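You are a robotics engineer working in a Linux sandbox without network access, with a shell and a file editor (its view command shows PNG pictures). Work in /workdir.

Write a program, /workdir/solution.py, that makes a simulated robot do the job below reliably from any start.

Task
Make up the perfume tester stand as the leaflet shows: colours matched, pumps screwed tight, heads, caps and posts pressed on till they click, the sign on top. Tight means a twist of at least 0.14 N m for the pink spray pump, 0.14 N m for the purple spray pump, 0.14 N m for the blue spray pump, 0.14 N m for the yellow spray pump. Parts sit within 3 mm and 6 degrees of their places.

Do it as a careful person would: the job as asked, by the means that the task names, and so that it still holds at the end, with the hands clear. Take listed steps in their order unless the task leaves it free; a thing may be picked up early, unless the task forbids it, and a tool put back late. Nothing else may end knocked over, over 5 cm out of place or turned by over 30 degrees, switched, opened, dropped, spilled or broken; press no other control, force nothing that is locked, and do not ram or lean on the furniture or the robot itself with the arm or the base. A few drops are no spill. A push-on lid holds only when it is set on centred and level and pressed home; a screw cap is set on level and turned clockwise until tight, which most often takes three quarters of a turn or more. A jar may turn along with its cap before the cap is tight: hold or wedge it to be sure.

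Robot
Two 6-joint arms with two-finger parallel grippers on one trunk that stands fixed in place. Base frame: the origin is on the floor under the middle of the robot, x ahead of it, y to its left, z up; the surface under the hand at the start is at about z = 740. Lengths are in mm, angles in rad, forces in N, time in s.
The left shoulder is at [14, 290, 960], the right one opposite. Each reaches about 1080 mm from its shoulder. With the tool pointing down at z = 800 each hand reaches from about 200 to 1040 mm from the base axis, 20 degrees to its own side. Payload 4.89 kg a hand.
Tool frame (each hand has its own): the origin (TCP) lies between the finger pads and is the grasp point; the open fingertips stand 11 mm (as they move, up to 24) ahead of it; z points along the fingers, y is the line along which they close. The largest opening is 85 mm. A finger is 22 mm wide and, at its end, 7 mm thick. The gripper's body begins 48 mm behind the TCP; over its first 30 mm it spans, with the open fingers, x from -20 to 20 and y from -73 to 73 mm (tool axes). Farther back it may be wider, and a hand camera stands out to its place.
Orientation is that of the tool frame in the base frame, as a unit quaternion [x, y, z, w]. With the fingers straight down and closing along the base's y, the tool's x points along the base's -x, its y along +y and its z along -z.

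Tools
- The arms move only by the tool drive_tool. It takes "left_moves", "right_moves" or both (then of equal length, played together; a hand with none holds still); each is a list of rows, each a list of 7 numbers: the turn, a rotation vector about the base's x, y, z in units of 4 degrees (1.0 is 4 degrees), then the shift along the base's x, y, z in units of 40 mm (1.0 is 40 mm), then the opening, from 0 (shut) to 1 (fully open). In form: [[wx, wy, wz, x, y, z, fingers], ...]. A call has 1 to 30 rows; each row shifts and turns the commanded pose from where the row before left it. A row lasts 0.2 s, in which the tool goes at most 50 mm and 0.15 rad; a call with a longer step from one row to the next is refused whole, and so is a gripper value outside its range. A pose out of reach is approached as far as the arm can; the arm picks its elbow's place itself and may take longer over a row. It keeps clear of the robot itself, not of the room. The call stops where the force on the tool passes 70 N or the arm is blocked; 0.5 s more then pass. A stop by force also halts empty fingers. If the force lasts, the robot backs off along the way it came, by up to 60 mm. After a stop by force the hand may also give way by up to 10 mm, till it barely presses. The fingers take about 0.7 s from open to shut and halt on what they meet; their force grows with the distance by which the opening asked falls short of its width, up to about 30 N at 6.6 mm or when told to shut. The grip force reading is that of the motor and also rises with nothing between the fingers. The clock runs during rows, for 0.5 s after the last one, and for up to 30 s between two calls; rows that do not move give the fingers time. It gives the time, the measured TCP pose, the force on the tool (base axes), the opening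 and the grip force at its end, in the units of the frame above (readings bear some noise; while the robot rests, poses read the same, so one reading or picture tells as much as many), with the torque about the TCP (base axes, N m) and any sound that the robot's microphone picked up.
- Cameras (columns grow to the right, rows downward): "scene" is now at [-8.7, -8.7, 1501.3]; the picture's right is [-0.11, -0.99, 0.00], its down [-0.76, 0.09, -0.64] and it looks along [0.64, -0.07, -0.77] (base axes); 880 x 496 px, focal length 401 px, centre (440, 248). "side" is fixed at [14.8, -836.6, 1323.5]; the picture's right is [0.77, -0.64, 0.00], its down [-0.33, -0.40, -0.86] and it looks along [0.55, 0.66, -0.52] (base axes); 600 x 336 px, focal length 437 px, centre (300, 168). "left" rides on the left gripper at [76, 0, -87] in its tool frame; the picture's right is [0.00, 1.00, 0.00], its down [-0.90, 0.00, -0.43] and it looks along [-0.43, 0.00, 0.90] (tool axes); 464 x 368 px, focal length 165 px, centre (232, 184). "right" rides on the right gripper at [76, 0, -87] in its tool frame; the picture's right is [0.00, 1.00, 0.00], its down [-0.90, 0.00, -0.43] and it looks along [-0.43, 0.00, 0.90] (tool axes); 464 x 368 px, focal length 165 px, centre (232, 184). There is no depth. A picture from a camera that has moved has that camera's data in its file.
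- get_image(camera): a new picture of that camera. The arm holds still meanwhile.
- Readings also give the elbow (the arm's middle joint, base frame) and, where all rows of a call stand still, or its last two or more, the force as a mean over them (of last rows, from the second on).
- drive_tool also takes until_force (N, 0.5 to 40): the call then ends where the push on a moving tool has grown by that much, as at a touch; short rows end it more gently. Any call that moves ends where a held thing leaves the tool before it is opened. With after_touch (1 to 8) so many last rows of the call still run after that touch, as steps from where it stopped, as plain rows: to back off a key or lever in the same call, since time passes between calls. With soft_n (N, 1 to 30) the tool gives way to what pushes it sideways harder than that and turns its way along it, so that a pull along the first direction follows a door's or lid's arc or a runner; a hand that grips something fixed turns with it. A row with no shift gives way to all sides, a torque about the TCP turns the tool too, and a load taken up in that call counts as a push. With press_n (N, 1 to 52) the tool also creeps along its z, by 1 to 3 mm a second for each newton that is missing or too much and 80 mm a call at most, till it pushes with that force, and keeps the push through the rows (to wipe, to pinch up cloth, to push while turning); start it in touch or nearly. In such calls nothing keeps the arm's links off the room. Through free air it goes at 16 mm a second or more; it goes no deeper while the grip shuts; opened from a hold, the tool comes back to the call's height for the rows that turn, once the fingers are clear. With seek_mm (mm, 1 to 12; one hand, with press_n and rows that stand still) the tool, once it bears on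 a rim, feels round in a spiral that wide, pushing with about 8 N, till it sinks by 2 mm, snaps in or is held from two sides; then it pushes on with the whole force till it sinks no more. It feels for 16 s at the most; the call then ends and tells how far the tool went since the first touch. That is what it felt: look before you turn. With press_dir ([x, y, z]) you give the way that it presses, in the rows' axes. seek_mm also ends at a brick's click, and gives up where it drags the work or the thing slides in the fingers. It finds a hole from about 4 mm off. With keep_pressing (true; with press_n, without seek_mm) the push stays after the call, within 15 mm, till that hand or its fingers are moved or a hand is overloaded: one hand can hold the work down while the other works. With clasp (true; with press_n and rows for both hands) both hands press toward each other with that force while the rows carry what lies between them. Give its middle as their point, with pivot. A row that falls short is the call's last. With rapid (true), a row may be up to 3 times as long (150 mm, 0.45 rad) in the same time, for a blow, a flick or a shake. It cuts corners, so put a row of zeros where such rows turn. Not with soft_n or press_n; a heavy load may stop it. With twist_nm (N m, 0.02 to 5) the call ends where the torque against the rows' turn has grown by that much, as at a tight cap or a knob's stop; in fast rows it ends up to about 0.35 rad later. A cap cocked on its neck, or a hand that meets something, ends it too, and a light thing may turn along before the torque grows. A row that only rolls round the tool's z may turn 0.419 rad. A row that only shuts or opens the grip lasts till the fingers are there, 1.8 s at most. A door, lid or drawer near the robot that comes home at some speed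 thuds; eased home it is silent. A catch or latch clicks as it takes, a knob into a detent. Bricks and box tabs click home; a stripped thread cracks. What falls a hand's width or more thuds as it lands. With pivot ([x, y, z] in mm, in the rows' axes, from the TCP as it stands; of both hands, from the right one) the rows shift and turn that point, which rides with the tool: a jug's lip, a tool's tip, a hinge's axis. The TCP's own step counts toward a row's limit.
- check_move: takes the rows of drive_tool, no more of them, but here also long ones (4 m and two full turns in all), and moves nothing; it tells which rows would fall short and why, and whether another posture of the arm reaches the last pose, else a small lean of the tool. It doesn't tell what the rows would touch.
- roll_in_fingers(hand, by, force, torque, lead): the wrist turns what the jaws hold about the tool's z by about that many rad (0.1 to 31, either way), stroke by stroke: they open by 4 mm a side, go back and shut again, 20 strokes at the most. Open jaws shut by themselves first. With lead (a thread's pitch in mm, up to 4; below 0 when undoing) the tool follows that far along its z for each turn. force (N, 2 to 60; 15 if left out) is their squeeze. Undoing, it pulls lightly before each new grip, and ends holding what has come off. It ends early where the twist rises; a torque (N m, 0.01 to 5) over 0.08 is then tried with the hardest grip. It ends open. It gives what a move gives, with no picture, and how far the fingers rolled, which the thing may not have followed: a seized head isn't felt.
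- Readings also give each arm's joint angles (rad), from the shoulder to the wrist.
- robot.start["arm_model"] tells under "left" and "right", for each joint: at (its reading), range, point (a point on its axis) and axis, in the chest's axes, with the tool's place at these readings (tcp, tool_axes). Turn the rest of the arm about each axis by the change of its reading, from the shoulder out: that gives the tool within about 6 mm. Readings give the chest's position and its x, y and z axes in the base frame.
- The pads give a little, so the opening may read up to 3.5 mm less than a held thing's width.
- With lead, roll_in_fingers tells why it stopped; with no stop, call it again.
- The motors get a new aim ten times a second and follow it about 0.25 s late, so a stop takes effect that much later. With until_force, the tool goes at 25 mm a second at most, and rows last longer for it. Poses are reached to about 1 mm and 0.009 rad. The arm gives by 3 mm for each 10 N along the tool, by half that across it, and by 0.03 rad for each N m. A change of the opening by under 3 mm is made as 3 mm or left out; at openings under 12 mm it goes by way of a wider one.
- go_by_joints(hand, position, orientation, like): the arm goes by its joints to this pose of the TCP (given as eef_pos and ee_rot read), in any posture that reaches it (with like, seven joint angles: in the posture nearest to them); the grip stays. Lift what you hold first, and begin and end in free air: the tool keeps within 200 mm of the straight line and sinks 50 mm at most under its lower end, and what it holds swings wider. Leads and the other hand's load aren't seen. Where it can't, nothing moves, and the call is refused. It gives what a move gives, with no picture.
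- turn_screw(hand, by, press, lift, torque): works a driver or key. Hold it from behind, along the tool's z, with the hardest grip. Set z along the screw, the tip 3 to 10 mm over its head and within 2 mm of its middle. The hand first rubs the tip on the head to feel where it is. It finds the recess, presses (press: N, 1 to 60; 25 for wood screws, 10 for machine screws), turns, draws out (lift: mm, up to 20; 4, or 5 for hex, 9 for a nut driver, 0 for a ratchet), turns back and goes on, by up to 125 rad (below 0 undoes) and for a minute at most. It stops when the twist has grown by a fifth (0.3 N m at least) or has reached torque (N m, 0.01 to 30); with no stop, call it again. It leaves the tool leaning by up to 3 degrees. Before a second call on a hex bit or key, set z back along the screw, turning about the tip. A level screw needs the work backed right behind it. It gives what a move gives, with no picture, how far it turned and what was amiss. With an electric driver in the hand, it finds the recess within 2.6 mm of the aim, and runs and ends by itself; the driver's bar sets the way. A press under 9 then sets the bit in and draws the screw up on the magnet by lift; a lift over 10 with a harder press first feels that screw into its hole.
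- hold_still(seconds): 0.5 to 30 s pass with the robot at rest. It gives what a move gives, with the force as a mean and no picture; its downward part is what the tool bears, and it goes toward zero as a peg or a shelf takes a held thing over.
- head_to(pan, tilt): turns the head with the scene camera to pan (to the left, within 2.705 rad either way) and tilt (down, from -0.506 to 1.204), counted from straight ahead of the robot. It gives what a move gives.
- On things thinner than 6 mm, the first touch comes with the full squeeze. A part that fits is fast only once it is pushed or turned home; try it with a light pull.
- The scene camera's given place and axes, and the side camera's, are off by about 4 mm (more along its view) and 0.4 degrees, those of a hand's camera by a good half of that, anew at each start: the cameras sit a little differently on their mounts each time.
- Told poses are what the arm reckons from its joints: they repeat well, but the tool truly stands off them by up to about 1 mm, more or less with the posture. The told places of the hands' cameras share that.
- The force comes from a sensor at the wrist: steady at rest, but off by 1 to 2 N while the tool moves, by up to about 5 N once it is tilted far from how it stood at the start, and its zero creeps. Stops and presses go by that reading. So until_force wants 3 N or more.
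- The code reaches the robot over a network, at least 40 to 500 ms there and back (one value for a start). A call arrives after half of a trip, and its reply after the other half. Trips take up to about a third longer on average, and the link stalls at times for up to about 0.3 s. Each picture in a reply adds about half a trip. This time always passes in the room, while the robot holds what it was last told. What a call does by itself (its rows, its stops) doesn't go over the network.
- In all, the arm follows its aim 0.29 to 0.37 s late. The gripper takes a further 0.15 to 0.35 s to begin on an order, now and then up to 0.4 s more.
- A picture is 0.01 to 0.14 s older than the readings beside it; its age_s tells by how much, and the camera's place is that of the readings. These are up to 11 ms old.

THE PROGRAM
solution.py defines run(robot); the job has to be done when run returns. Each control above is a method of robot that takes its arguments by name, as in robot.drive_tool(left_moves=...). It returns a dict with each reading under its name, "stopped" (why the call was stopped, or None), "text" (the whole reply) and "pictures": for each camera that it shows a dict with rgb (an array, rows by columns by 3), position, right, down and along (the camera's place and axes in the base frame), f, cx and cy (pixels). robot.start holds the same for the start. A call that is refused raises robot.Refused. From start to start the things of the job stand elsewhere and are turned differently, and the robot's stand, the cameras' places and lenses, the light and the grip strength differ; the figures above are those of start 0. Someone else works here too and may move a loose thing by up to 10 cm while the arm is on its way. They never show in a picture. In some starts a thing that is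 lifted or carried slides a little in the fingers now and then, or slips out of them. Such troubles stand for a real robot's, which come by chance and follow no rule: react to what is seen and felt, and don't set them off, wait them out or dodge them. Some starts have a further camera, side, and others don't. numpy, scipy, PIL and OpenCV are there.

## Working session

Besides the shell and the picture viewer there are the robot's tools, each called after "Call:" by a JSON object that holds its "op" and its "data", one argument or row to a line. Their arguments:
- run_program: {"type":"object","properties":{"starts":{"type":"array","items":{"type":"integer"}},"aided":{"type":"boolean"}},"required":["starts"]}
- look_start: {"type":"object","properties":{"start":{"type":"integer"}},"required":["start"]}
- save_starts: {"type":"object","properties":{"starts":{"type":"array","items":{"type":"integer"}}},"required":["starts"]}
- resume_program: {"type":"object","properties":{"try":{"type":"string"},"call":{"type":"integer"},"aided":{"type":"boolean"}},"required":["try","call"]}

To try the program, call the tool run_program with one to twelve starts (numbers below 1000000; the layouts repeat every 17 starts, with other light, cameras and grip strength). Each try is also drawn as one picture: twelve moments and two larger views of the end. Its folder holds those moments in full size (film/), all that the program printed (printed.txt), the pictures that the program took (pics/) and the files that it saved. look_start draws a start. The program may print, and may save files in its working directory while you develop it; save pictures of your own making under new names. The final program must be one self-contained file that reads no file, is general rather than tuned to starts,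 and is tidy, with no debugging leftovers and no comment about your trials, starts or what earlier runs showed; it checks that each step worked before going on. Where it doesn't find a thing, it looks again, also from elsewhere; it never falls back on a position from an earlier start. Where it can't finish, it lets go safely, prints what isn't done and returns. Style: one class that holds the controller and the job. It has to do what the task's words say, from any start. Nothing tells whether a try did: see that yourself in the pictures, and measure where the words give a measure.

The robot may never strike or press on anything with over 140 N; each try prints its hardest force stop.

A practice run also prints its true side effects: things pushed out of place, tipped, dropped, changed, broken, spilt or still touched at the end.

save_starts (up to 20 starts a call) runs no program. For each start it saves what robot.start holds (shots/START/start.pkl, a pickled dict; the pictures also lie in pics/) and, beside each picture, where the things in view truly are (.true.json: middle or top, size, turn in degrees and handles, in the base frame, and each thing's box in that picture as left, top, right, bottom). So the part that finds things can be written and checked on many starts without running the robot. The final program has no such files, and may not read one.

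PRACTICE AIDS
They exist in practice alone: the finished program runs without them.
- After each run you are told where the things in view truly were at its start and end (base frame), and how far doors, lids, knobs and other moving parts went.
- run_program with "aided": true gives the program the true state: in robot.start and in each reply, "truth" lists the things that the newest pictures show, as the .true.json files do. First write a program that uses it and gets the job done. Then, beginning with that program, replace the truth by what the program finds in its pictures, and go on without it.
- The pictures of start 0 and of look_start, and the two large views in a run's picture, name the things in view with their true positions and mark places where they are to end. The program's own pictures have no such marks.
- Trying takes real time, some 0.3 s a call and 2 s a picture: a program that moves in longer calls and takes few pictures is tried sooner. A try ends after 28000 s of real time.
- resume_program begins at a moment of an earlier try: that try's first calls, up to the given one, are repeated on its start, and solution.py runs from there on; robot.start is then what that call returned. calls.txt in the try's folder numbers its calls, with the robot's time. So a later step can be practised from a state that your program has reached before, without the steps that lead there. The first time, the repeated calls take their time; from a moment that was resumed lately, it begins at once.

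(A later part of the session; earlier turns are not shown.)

```bash
cd /workdir && ls && wc -l src/*.py && cat build.py && cat src/a_geometry.py
```

```text
build.py
dev
lg.py
mont.py
pics
runs
shots
solution.py
src
st.py
start0
view
z.py
  297 src/a_geometry.py
  248 src/b_sight.py
  956 src/c_job.py
   91 src/d_dev.py
 1592 total
import sys
parts=[open('/workdir/src/a_geometry.py').read()]
for f in ('b_sight','c_job'): parts.append(open(f'/workdir/src/{f}.py').read().split('\n',1)[1])
if 'final' not in sys.argv:
    parts.append(open('/workdir/src/d_dev.py').read())
    for a in sys.argv[1:]: parts.append(open(a).read())
open('/workdir/solution.py','w').write('\n\n'.join(parts))
"""Makes up the perfume tester stand: bottles, pumps, heads, caps, posts and sign.

Things are found by matching solid models against the colours in several pictures and are then
measured by their edges from close by. Every grasp is chosen for reach and room, and every step is
checked by touch, sound and sight. Lengths are in mm; poses are 4x4 matrices in the base frame.
"""
import contextlib
import copy
import functools
import itertools
from types import SimpleNamespace as Record

import cv2
import numpy as np
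from numpy.linalg import inv, norm
from scipy.spatial import ConvexHull, cKDTree
from scipy.spatial.transform import Rotation

TABLE = 740.0
UP = np.array([0.0, 0.0, 1.0])
HANDS = {"left": 1, "right": -1}
COLOURS = ("pink", "purple", "blue", "yellow")


# ---------------------------------------------------------------- poses

def pose(place=(0, 0, 0), turn=(0, 0, 0)):
    """The pose, or stack of poses, with this place and rotation vector."""
    place, turn = np.broadcast_arrays(np.asarray(place, float), np.asarray(turn, float))
    out = np.zeros(place.shape[:-1] + (4, 4))
    out[..., :3, :3] = Rotation.from_rotvec(np.array(turn).reshape(-1, 3)).as_matrix().reshape(*place.shape, 3)
    out[..., :3, 3], out[..., 3, 3] = place, 1
    return out


def spun(angle):
    return pose(turn=np.multiply.outer(angle, UP))


def spins(count):
    return spun(np.arange(count) * 2 * np.pi / count)


def pitched(degrees):
    return pose(turn=(0, np.radians(degrees), 0))


def nudged(frame, shift=(0, 0, 0), turn=(0, 0, 0)):
    """The pose shifted, and turned about its own origin, both in base axes."""
    out = pose(turn=turn) @ frame
    out[..., :3, 3] = frame[..., :3, 3] + shift
    return out


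def at_height(frame, z):
    return nudged(frame, UP * (z - frame[2, 3]))


def drawn_back(tool, distance):
    return tool @ pose(np.multiply.outer(distance, -UP))


def step_between(start, end):
    return end[:3, 3] - start[:3, 3], Rotation.from_matrix(end[:3, :3] @ start[:3, :3].T).as_rotvec()


def placed(frame, points):
    return points @ np.swapaxes(frame[..., :3, :3], -1, -2) + frame[..., None, :3, 3]


def unit(vectors):
    return vectors / np.maximum(norm(vectors, axis=-1, keepdims=True), 1e-9)


def ramp(value, low, high):
    return np.clip((value - low) / (high - low), 0, 1)


DOWN = pitched(180)


# ---------------------------------------------------------------- solid models

def circle(count=32):
    angle = np.arange(count) * 2 * np.pi / count
    return np.c_[np.cos(angle), np.sin(angle)] * 1.003


def rectangle(half_x, half_y, corner=0):
    signs = np.array([[1, 1], [-1, 1], [-1, -1], [1, -1]], float)
    if not corner:
        return signs * (half_x, half_y)
    angle = (np.linspace(0, np.pi / 2, 5) + np.arange(4)[:, None] * np.pi / 2).ravel()
    return np.repeat(signs * (half_x - corner, half_y - corner), 5, 0) + corner * np.c_[np.cos(angle), np.sin(angle)]


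def solid(outline, levels, stuff=None, frame=np.eye(4)):
    """A convex body: the outline, scaled at each (height, scale). Its edges come in short bits."""
    rings = placed(frame, np.array([np.c_[outline * scale, np.full(len(outline), z)] for z, scale in levels]))
    after = np.roll(rings, -1, 1)
    sides = unit(np.cross(after[:-1] - rings[:-1], rings[1:] - rings[:-1]))
    lid = np.broadcast_to(frame[:3, 2], (1, len(outline), 3))
    faces = np.vstack([-lid, sides, lid])

    def rows(*parts):
        return np.vstack([part.reshape(-1, 3) for part in parts])

    start, run = rows(rings, rings[:-1]), rows(after - rings, rings[1:] - rings[:-1])
    count = np.ceil(norm(run, axis=1) / 2.5 + 0.1).astype(int)
    edge = np.repeat(np.arange(len(start)), count)
    along = (np.arange(len(edge)) - (np.cumsum(count) - count)[edge] + 0.5) / count[edge]
    bits = np.stack([start[edge] + along[:, None] * run[edge], (run / count[:, None])[edge],
                     rows(faces[:-1], np.roll(sides, 1, 1))[edge], rows(faces[1:], sides)[edge]], 1)
    normals = rows(sides, lid[:, 0], -lid[:, 0])
    offsets = (normals * rows(rings[:-1], rings[-1, 0], rings[0, 0])).sum(1)
    return Record(corners=rows(rings), edges=bits, normals=normals, offsets=offsets, stuff=stuff)


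def rod(radius, bottom, top, stuff=None, at=(0, 0)):
    return solid(circle() * radius, [(bottom, 1), (top, 1)], stuff, pose((*at, 0)))


def box(half_x, half_y, bottom, top, stuff=None, at=(0, 0)):
    return solid(rectangle(half_x, half_y), [(bottom, 1), (top, 1)], stuff, pose((*at, 0)))


def label(half_height, half_width, centre, stuff, angle):
    """A thin upright sheet that faces along x, spun about z by the angle."""
    frame = spun(angle) @ pose(centre) @ pitched(90)
    return solid(rectangle(half_height, half_width), [(0, 1), (0.2, 1)], stuff, frame)


def scatter(body, count):
    """Evenly spread points on a body, their normals and the body's area; count is a function of the area."""
    hull = ConvexHull(body.corners)
    a, b, c = body.corners[hull.simplices.T]
    areas = np.cumsum(norm(np.cross(b - a, c - a), axis=1)) / 2
    index = np.arange(int(count(areas[-1]))) + 0.5
    face = np.searchsorted(areas, index / len(index) * areas[-1])
    u, v = np.sqrt(index * 0.7548777 % 1)[:, None], (index * 0.5698403 % 1)[:, None]
    return (1 - u) * a[face] + u * ((1 - v) * b[face] + v * c[face]), hull.equations[face, :3], areas[-1]


def within(points, bodies, grow=0.0):
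    return np.any([(points @ body.normals.T < body.offsets + grow).all(1) for body in bodies], 0)


def bottom_of(shape, frames):
    return placed(frames, shape.corners)[..., 2].min(-1)


def model(*bodies):
    """A thing's shape: its bodies and edges, a skin of points, and fewer points that carry its colours."""
    skin = [scatter(body, lambda area: min(area / 10, 25 * area ** 0.45))[0] for body in bodies]
    samples = []
    for body in bodies:
        points, normals, area = scatter(body, lambda area: 10 + 0.8 * area ** 0.5)
        shown = ~within(points + 0.1 * normals, bodies) & bool(body.stuff)
        samples += [(point, normal * 8 * area ** 0.6 / len(points), body.stuff)
                    for point, normal in zip(points[shown], normals[shown])]
    edges, corners = np.vstack([body.edges for body in bodies]), np.vstack([body.corners for body in bodies])
    return Record(bodies=bodies, edges=edges, skin=np.vstack(skin + [edges[::2, 0]]),
                  corners=corners, middle=(corners.min(0) + corners.max(0))[None] / 2,
                  points=np.array([s[0] for s in samples]), facing=np.array([s[1] for s in samples]),
                  stuffs=np.array([s[2] for s in samples]))


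POCKETS = [(x, -24) for x in (-105, -35, 35, 105)]
TAGS = [(x, -55.5) for x, _ in POCKETS]
POST_HOLES = [(-120, 48), (120, 48)]
BLOCK_HOLES = [(-30, 0), (30, 0)]
RACK_HOLES = [(x, 0) for x in (-84, -28, 28, 84)]


def shape_of(kind, colour):
    if kind == "leaflet":
        return model(solid(rectangle(2, 211), [(0, 1), (315, 1)], "print", pitched(32)),
                     box(15, 250, -1.1, -1, "table", (-17, 0)),
                     *[box(60, 20, -1.1, -1, "table", (60, y)) for y in (-233, 233)])
    if kind == "stand":
        return model(box(145, 66, 0, 30, "wood"), *[box(18.75, 18.75, 29.9, 30.15, None, at) for at in POCKETS],
                     *[box(22.2, 6.7, 30, 30.4, "tag", at) for at in TAGS],
                     *[rod(5.2, 29.9, 30.15, None, at) for at in POST_HOLES])
    if kind == "rack":
        return model(box(110, 20, 0, 64, "pale"))
    if kind == "block":
        return model(box(55, 18, 0, 25, "pale"))
    if kind == "sign":
        return model(box(135, 9, 0, 50, "wood"), *[rod(4.5, 49.9, 50.15, None, (x, 0)) for x, _ in POST_HOLES],
                     *[label(21, 105, (9, 0, 25), "purple", angle) for angle in (np.pi / 2, -np.pi / 2)])
    if kind == "post":
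        return model(rod(4.6, -19.5, 0, "yellow"), rod(6.7, 0, 115.2, "yellow"), rod(3.7, 115.2, 138.6, "yellow"))
    if kind == "bottle":
        levels = [(0, 0.83), (0.9, 0.95), (3, 1), (69, 1), (71.1, 0.95), (72, 0.83)]
        return model(solid(rectangle(18, 18, 4.3), levels, "white"), rod(8.4, 72, 85, "white"), rod(6.1, 84.9, 85.15),
                     *[label(19.7, 13.7, (18, 0, 46), colour, k * np.pi / 2) for k in range(4)])
    if kind == "pump":
        return model(solid(circle(), [(-55.7, 0.7), (-54, 2.15), (0, 2.15)], "white"), rod(14.55, 0, 18.6, colour),
                     rod(10.6, 18.6, 24.5), rod(3, 24.5, 33.6))
    radius, height, bore = {"head": (7.65, 16.1, 3.3), "cap": (13.5, 32, 11.2)}[kind]
    return model(solid(circle(), [(0, radius), (height - 0.7, radius), (height, radius - 0.7)], colour),
                 rod(bore, -0.15, 0.1))


def fingertip(opening):
    """How far the fingertips stand ahead of the TCP."""
    return min(24, np.sqrt(57.15 ** 2 - (opening / 2 - 4.9) ** 2) - 32)


@functools.cache
def gripper(opening):
    """The hand's shape in the tool frame, with a skin that is finest near the fingertips."""
    half, tip = opening / 2, fingertip(opening)
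    bodies = [box(31, 40, -100, -62), rod(40, -200, -90), box(14, 22, -124, -82, None, (-42, 0)),
              box(36, 24, -126, -83, None, (66, 0))]
    knee = -60 - half * 0.5
    links = [(11, [(half, tip - 38), (half + 7, tip - 38), (half + 7, tip), (half, tip)]),
             (8, [(half + 7, tip - 42), (half + 19, tip - 42), (half + 13, tip - 8), (half + 7, tip - 4)]),
             (14, [(half + 7, tip - 40), (half + 32, tip - 43), (half + 34, tip - 52),
                   (70, knee), (70, knee - 12), (30, -92)]),
             (20, [(half + 1, tip - 40), (half + 14, tip - 40), (half + 15, tip - 50), (22, -84), (6, -84), (6, -74)])]
    for side, (width, outline) in itertools.product((0, np.pi), links):
        bodies.append(solid(np.array(outline)[ConvexHull(outline).vertices], [(-width, 1), (width, 1)], None,
                            pose(turn=side * UP) @ pose(turn=np.full(3, 2 * np.pi / 27 ** 0.5))))
    shape = model(*bodies)
    cell = np.where(shape.skin[:, 2:] > -20, 4, 11)
    shape.skin = shape.skin[np.unique(np.c_[shape.skin // cell, cell], axis=0, return_index=True)[1]]
    return shape


GRIPS = {  # the stretch of the axis that the pads may take, the width there, the tool's best lean from it, a cost
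    "bottle": [(42, 69, 36, 0, 0)],
    "pump": [(1, 18.6, 29.4, -45, 0), (-39, -14, 4.3, -90, 8), (-55, -40, 4.3, -90, 12)],
    "head": [(0, 16, 15.8, 0, 0)], "cap": [(8, 32, 27.4, 0, 0)],
    "post": [(116, 138, 7.9, 0, 0), (73, 115, 14, 0, 3)], "sign": [(21, 50, 18, 0, 0)]}
ENDS = {  # the length of what may be held by its two ends, and how far the fingertips then reach past its axis
    "pump": (24.5, -5), "head": (16.1, 4), "cap": (32, 9)}


@functools.cache
def holds_for(kind):
    """Ways to hold a kind of part, the best first. The pads are to take much of it, and well off their edges.

    Some serve only to move it: with them a finger would foul the seat, or the camera wouldn't see it.
    """
    holds, skin, aside = {}, shape_of(kind, None).skin, -28 * (kind == "sign")
    for (low, high, width, best, extra), lean, bite in itertools.product(
            GRIPS[kind], range(-165, 181, 15), range(12, -4, -3)):
        line, tip = np.linspace((aside, 0, low), (aside, 0, high), 61), fingertip(width)
        tools = pose(line) @ pitched(180 + lean) @ pose(UP * (bite - tip))
        x, _, z = placed(inv(tools), line).T
        cover = np.clip(np.minimum(11 - abs(x), tip - z), 0, 8).mean(0) * (high - low) * (bite > 3 or low >= 0)
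        lowest, highest = np.sort(placed(tools, np.array([[-11, 0, tip], [11, 0, tip]]))[..., 2]).T
        for penalty, fits in ((0, lowest >= low + 3), (4, lowest >= low - 4), (6, highest <= high - 2)):
            index = (cover * fits).argmax()
            tool, taken = tools[index], cover[index] * fits[index]
            if taken > 12 and not within(placed(inv(tool), skin), gripper(width + 8).bodies, 2.5).any():
                cost = extra + penalty + abs(lean - best) / 15 + 3 * (15 < lean < 75) + 200 / taken
                hold = Record(tool=tool, width=width, cost=cost, seats=low >= 0 and penalty < 6 and -90 <= lean <= 45)
                holds.setdefault((width, lean, bite * bool(lean % 180), (lowest[index] - low) // 3), hold)
    if kind in ENDS:
        width, bite = ENDS[kind]
        for side, shift in itertools.product((1, -1), (0, 7, -7)):
            tool = pose((fingertip(width) - bite, shift, width / 2)) @ pitched(-90) @ spun(side * np.pi / 2)
            holds[side, shift] = Record(tool=tool, width=width, cost=14 + abs(shift) / 2, seats=False)
    return sorted(holds.values(), key=lambda hold: hold.cost)


# ---------------------------------------------------------------- arm

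def arm_chain(arm, angles):
    """Tool poses for rows of joint angles, and a point and the direction of each joint's axis."""
    frame, points, axes = arm.chest, [], []
    for point, axis, angle in zip(arm.points, arm.axes, (angles - arm.zero).T):
        frame = frame @ pose(point, np.outer(angle, axis))
        points.append(frame[:, :3, 3])
        axes.append(frame[:, :3, :3] @ axis)
        frame = frame @ pose(-point)
    return frame @ arm.tool, np.stack(points, 1), np.stack(axes, 1)


def arm_angles(arm, tools):
    """Joint angles for tool poses, in the posture of the start, and whether they keep off the limits."""
    angles = np.tile(arm.zero, (len(tools), 1))
    for _ in range(40):
        now, points, axes = arm_chain(arm, angles)
        error = np.c_[(tools - now)[:, :3, 3] / 300, (tools - now)[:, :3, 2]]
        slope = np.dstack([np.cross(axes, now[:, None, :3, 3] - points) / 300, np.cross(axes, now[:, None, :3, 2])])
        step = np.linalg.solve(slope @ slope.transpose(0, 2, 1) + 1e-3 * np.eye(6), slope @ error[..., None])[..., 0]
        angles = np.clip(angles + step / np.maximum(abs(step).max(1, keepdims=True) / 0.4, 1), *arm.limits.T)
        if abs(step).max() < 1e-5:
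            break
    roll = np.arctan2((np.cross(now[:, :3, 0], tools[:, :3, 0]) * axes[:, 5]).sum(1),
                      (now[:, :3, 0] * tools[:, :3, 0]).sum(1))
    angles[:, 5] = (angles[:, 5] + roll + np.pi) % (2 * np.pi) - np.pi
    spare = np.minimum(angles - arm.limits[:, 0], arm.limits[:, 1] - angles)
    return angles, (norm(error, axis=1) < 3e-3) & (spare > (0.1, 0.1, 0.3, 0.1, 0.1, 0.1)).all(1)
```

```bash
cd /workdir && cat src/b_sight.py
```

```text
from a_geometry import *
# ---------------------------------------------------------------- pictures

HUES = {  # ranges of hue and of saturation, with the table taken as grey
    "pink": [(327, 361, 0.24, 1.1)], "purple": [(247, 293, 0.22, 1.1)], "blue": [(196, 230, 0.24, 1.1)],
    "yellow": [(41, 55, 0.3, 1.1), (31, 50, 0.6, 1.1)], "wood": [(15, 31, 0.22, 1.1)], "pale": [(30, 42, 0.25, 0.66)]}
EVIDENCE, SIZE = 60, 0.015
SHOWS = {"tag": COLOURS, "print": (*HUES, "white", "table")}


def view_of(picture):
    rgb, axes = picture["rgb"], np.transpose([picture[axis] for axis in ("right", "down", "along")])
    told = pose(picture["position"], Rotation.from_matrix(axes).as_rotvec())
    return Record(rgb=rgb, size=np.array(rgb.shape[1::-1]), told=told, frame=told, focal=picture["f"],
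                  centre=np.array([picture["cx"], picture["cy"]]) - 0.5,
                  hand_depth=np.full(rgb.shape[:2], np.inf, "f4"))


def pixel_of(view, points):
    """Where points, given in the camera's frame, lie in the picture."""
    return points[..., :2] / np.maximum(points[..., 2:], 1) * view.focal + view.centre


def lookup(view, points):
    """The nearest pixels of points in the camera's frame, and whether they are in the picture."""
    pixels = np.rint(pixel_of(view, points)).astype(int)
    kept = np.clip(pixels, 3, view.size - 4)
    return (kept[..., 1], kept[..., 0]), (kept == pixels).all(-1) & (points[..., 2] > 20)


def rays_of(view, columns, rows):
    columns, rows = np.broadcast_arrays(columns - view.centre[0], rows - view.centre[1])
    return np.stack([columns / view.focal, rows / view.focal, np.ones(rows.shape)], -1)


def on_level(view, rays, z):
    rays = rays @ view.frame[:3, :3].T
    return view.frame[:3, 3] + rays * ((z - view.frame[2, 3]) / np.minimum(rays[..., 2], -1e-3))[..., None]


def depth_of(rays, body, frame, grow=0.0):
    """The depth at which rays from the camera enter a body posed in the camera's frame; inf on a miss."""
    normals = body.normals @ frame[:3, :3].T
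    slope = np.tensordot(normals, rays, (1, -1))
    reach = (body.offsets + grow + normals @ frame[:3, 3]).reshape((-1,) + (1,) * (slope.ndim - 1))
    depth = reach / np.where(abs(slope) < 1e-9, 1e-9, slope)
    enter, leave = np.where(slope < 0, depth, 0).max(0), np.where(slope < 0, np.inf, depth).min(0)
    return np.where((0 < enter) & (enter < leave), enter, np.inf)


def wipe(view):
    view.depth = view.hand_depth.copy()
    view.spent = {stuff: np.zeros(view.depth.shape, bool) for stuff in SHOWS["print"]}


def draw(view, shape, frame):
    """Enters a known thing in a view: it hides what lies behind it, and its colours are accounted for."""
    frame = inv(view.frame) @ frame
    for body in shape.bodies:
        corners = placed(frame, body.corners)
        pixels = pixel_of(view, corners)
        low, high = np.clip([pixels.min(0) - 3, pixels.max(0) + 5], 0, view.size).astype(int)
        if corners[:, 2].max() < 1 or (low == high).any():
            continue
        window = np.s_[low[1]:high[1], low[0]:high[0]]
        depth = depth_of(rays_of(view, np.arange(low[0], high[0]), np.arange(low[1], high[1])[:, None]), body, frame)
        view.depth[window] = np.minimum(view.depth[window], depth)
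        covered = cv2.dilate(np.isfinite(depth).astype(np.uint8), np.ones((5, 5))) > 0
        for stuff in SHOWS.get(body.stuff, [body.stuff] if body.stuff else []):
            view.spent[stuff][window] |= covered


def table_colour(view):
    """The colour of the bare table in front of the robot, or None if too little of it is in view."""
    rows, columns = np.mgrid[:view.size[1]:3, :view.size[0]:3]
    rgb, spot = view.rgb[::3, ::3].astype(float), on_level(view, rays_of(view, columns, rows), TABLE)
    value = rgb.max(2)
    bare = (np.isinf(view.depth[::3, ::3]) & (abs(spot[..., :2] - (750, 0)) < (290, 620)).all(2)
            & (rgb.min(2) > 0.72 * value))
    if bare.sum() < 300:
        return None
    return np.median(rgb[bare & (abs(np.log((value + 1) / np.percentile(value[bare] + 1, 30))) < 0.3)], 0)


def sort_colours(view, grey):
    """For each stuff, a map of how well the pixels fit it, from -100 to 100."""
    rgb = cv2.GaussianBlur(view.rgb.astype("f4"), (0, 0), 0.6) / grey.astype("f4")
    hue, saturation, value = cv2.split(cv2.cvtColor(rgb, cv2.COLOR_RGB2HSV))
    maps = {stuff: ramp(value, 0.25, 0.45) * np.max([
        ramp(abs((hue - (low + high) / 2 + 180) % 360 - 180) - (high - low) / 2, 2, -2)
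        * ramp(saturation - least, -0.08, 0.08) * ramp(saturation - most, 0.05, -0.05)
        for low, high, least, most in ranges], 0) for stuff, ranges in HUES.items()}
    around = cv2.medianBlur(np.uint8(np.clip(value, 0.9, 1.3) * 100), 25) / 100
    maps["white"] = cv2.dilate(ramp(value / around, 1.1, 1.4) * ramp(saturation, 0.32, 0.2), np.ones((3, 3)))
    maps["tag"] = np.max([maps[colour] for colour in COLOURS], 0)
    maps["table"] = ramp(value, 1.7, 1.4) * ramp(saturation, 0.26, 0.16)
    paper = ramp(value, 1.45, 1.8) * ramp(saturation, 0.26, 0.16)
    ink = ramp(cv2.morphologyEx(value, cv2.MORPH_BLACKHAT, np.ones((7, 7))) / (value + 0.1), 0.15, 0.3)
    paper = cv2.morphologyEx(paper, cv2.MORPH_CLOSE, np.ones((15, 15)))
    maps["print"] = paper * ramp(cv2.blur(ink * paper, (61, 61)), 0.005, 0.02)
    view.maps = {stuff: np.int8(200 * chance - 100) for stuff, chance in maps.items()}


def unspent(view, stuff):
    return np.where(np.any([view.spent[one] for one in SHOWS.get(stuff, [stuff])], 0), 0, view.maps[stuff])


def matcher(views, shape, drawn=False):
    """A function that tells for poses how well the views' colours fit the shape (-1 to 1), and the share seen."""
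    stuffs, index = np.unique(shape.stuffs, return_inverse=True)
    maps = [np.array([view.maps[stuff] if drawn else unspent(view, stuff) for stuff in stuffs]) for view in views]
    glimpse = 0.02 * norm(shape.facing, axis=1).sum()

    def match(frames):
        agree, seen, whole = np.zeros((3, len(frames)))
        for view, fits in zip(views, maps):
            local = inv(view.frame) @ frames
            near = np.flatnonzero(local[:, 2, 3] > norm(local[:, :2, 3], axis=1) / 2 - 100)
            points = placed(local[near], shape.points)
            facing = shape.facing @ local[near, :3, :3].transpose(0, 2, 1)
            area = np.maximum(-np.einsum("nij,nij->ni", points, facing), 0)
            area *= view.focal ** 2 / np.maximum(np.einsum("nij,nij->ni", points, points), 90 ** 2) ** 1.5
            pixels, inside = lookup(view, points)
            whole[near] += area.sum(1)
            area *= inside & (points[..., 2] < view.depth[pixels] + 3)
            agree[near] += (area * fits[(index, *pixels)]).sum(1) / 100
            seen[near] += area.sum(1)
        return agree / (seen + 0.08 * whole + glimpse), seen / (whole + glimpse)

    return match


def guesses_for(views, shape, rests, chance, count=6000):
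    """Poses in which a shape rests in one of the given ways with a point of it on a pixel of that point's colour."""
    guesses, count = [np.empty((0, 4, 4))], count // len(views)
    for view, stuff in itertools.product(views, sorted(set(shape.stuffs) - {"white"})):
        fitting = cv2.erode(np.uint8(unspent(view, stuff) > 30), np.ones((2, 2)))
        rows, columns = np.nonzero(fitting & np.isinf(view.hand_depth))
        if len(rows):
            pick = chance.integers(len(rows), size=count)
            frames = spun(chance.uniform(0, 2 * np.pi, count)) @ rests[chance.integers(len(rests), size=count)]
            point = placed(frames, chance.choice(shape.points[shape.stuffs == stuff], count)[:, None])[:, 0]
            seen_at = on_level(view, rays_of(view, columns[pick], rows[pick]), point[:, 2])
            guesses.append(nudged(frames, seen_at - point))
    return chance.permutation(np.vstack(guesses))


def climb(match, shape, frames, chance, stride):
    """Shakes the best of some poses on their level, ever more gently; gives the best pose and its match."""
    radius = norm(shape.corners[:, :2], axis=1).max() + np.ptp(shape.corners[:, 2]) / 4
    score = match(frames)[0]
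    while True:
        order = np.argsort(-score)[:400]
        rivals = np.tril(norm(frames[order, None, :3, 3] - frames[order, :3, 3], axis=2) < 30, -1).sum(1)
        order = order[rivals < (5 if stride > 2 else 24)][:24]
        frames, score = frames[order], score[order]
        if stride < 0.7:
            return frames[0], score[0]
        shake = chance.normal(0, stride, (240, 3))
        more = nudged(frames[np.arange(240) % len(frames)], shake * (1, 1, 0), shake * UP * 1.5 / radius)
        frames, score, stride = np.vstack([frames, more]), np.r_[score, match(more)[0]], stride * 0.65


def edges_in(view, shape, frame):
    """The bits of a shape's edges that show with the shape so posed in the camera's frame.

    A flat face that is seen nearly edge-on can't be told from its shadow, so its far edges are left out.
    """
    edges = shape.edges
    towards = unit(inv(frame)[:3, 3] - edges[:, 0])
    first, second = (towards * edges[:, 2]).sum(1), (towards * edges[:, 3]).sum(1)
    sharp = (edges[:, 2] * edges[:, 3]).sum(1) < 0.5
    edges = edges[np.where(sharp, np.maximum(first, second) > 0.15, first * second < 0)]
    points = placed(frame, edges[:, 0])
    pixels, shown = lookup(view, points)
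    shown &= points[:, 2] < cv2.erode(view.depth, np.ones((3, 3)))[pixels] + 4
    for body in shape.bodies:
        shown &= depth_of(points, body, frame, -0.15) > 1
    return edges[shown]


def trace_edges(view, shape, frame, reach):
    """Looks across each shown bit of edge for the picture's own edge, up to about reach pixels off."""
    edges = edges_in(view, shape, frame)
    if not len(edges):
        return None
    pixels = pixel_of(view, placed(frame, edges[:, 0]))
    run = pixel_of(view, placed(frame, edges[:, 0] + edges[:, 1])) - pixels
    across, steps = unit(run)[:, ::-1] * (1, -1), np.arange(-reach - 1.5, reach + 1.6, 0.5)
    grid = (pixels[:, None, None] + steps[:, None, None] * across[:, None, None]
            + np.array([[-1], [0], [1]]) * unit(run)[:, None, None]).reshape(len(edges), -1, 2).astype("f4")
    profile = cv2.remap(view.rgb.astype("f4"), grid, None, cv2.INTER_CUBIC, borderMode=cv2.BORDER_REPLICATE)
    profile = profile.reshape(len(edges), -1, 3, 3).mean(2) @ [[0.33, 0.8, 0.4], [0.33, -0.8, 0.4], [0.33, 0, -0.8]]
    rise = norm(profile[:, 4:] - profile[:, :-4], axis=2)
    before, middle, after, steps = rise[:, :-2], rise[:, 1:-1], rise[:, 2:], steps[3:-3]
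    merit = np.sqrt(middle) * (middle >= before) * (middle > after) * np.exp(-0.5 * (steps / reach) ** 2)
    best = np.arange(len(edges)), merit.argmax(1)
    offset = steps[best[1]] + 0.25 * (before - after)[best] / np.minimum((before - 2 * middle + after)[best], -1e-6)
    length, found = np.minimum(norm(run, axis=1), 3) / 3, merit[best] > 0
    return Record(points=edges[:, 0], pixels=pixels + across * (offset * found)[:, None], across=across, length=length,
                  weight=length * found * ramp(middle[best], 5, 20))


def fit_edges(scenes, spread, reaches=(4, 3, 2, 1.5, 1.5)):
    """Finds the numbers, expected within spread of zero, for which the models' edges lie on the pictures'.

    scenes(numbers) lists (view, shape, pose in the camera's frame). Also gives the share of edge confirmed.
    As the errors along an outline go together, each outline counts as a few measurements only.
    """
    stiffness, numbers = np.diag((0.5 / np.maximum(spread, 1e-4)) ** 2), np.zeros(len(spread))
    for reach in reaches:
        traces = [trace_edges(*scene, reach) for scene in scenes(numbers)]
        if not any(traces):
            return numbers, 0.0

        def misses(trial):
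            return np.concatenate([((pixel_of(view, placed(frame, trace.points)) - trace.pixels) * trace.across).sum(1)
                                   for (view, _, frame), trace in zip(scenes(trial), traces) if trace])

        weight, length = np.hstack([(trace.weight, trace.length) for trace in traces if trace])
        worth = weight * min(EVIDENCE * sum(map(bool, traces)) / length.sum(), 1)
        start = miss = misses(numbers)
        slope = np.transpose([(misses(numbers + step) - start) / 1e-5 for step in 1e-5 * np.eye(len(spread))])
        for _ in range(5):
            pull = slope.T * worth / (1 + (4 * miss / reach) ** 2) ** 1.5
            step = -np.linalg.solve(pull @ slope + stiffness, pull @ start + stiffness @ numbers)
            miss = start + slope @ step
        numbers = numbers + step
    return numbers, weight[abs(miss) < 0.7].sum() / (length.sum() + 1)


def fit_body(views, things, spread, pivot):
    """The change of pose that fits things, as one body, to the views' edges, and the share of edge confirmed.

    The spread tells how far they may shift along and turn about the pivot's axes. Their apparent size is a poor
    measure of their distance, so it is left free.
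    """
    def change(numbers):
        return pivot @ pose(numbers[:3], numbers[3:6]) @ inv(pivot)

    def scenes(numbers):
        moved = change(numbers)
        cameras = [nudged(view.frame, (view.frame - pivot)[:3, 3] * numbers[6]) for view in views]
        return [(view, thing.shape, inv(camera) @ moved @ thing.frame)
                for view, camera in zip(views, cameras) for thing in things]

    numbers, support = fit_edges(scenes, (*spread, SIZE))
    return change(numbers), support
```

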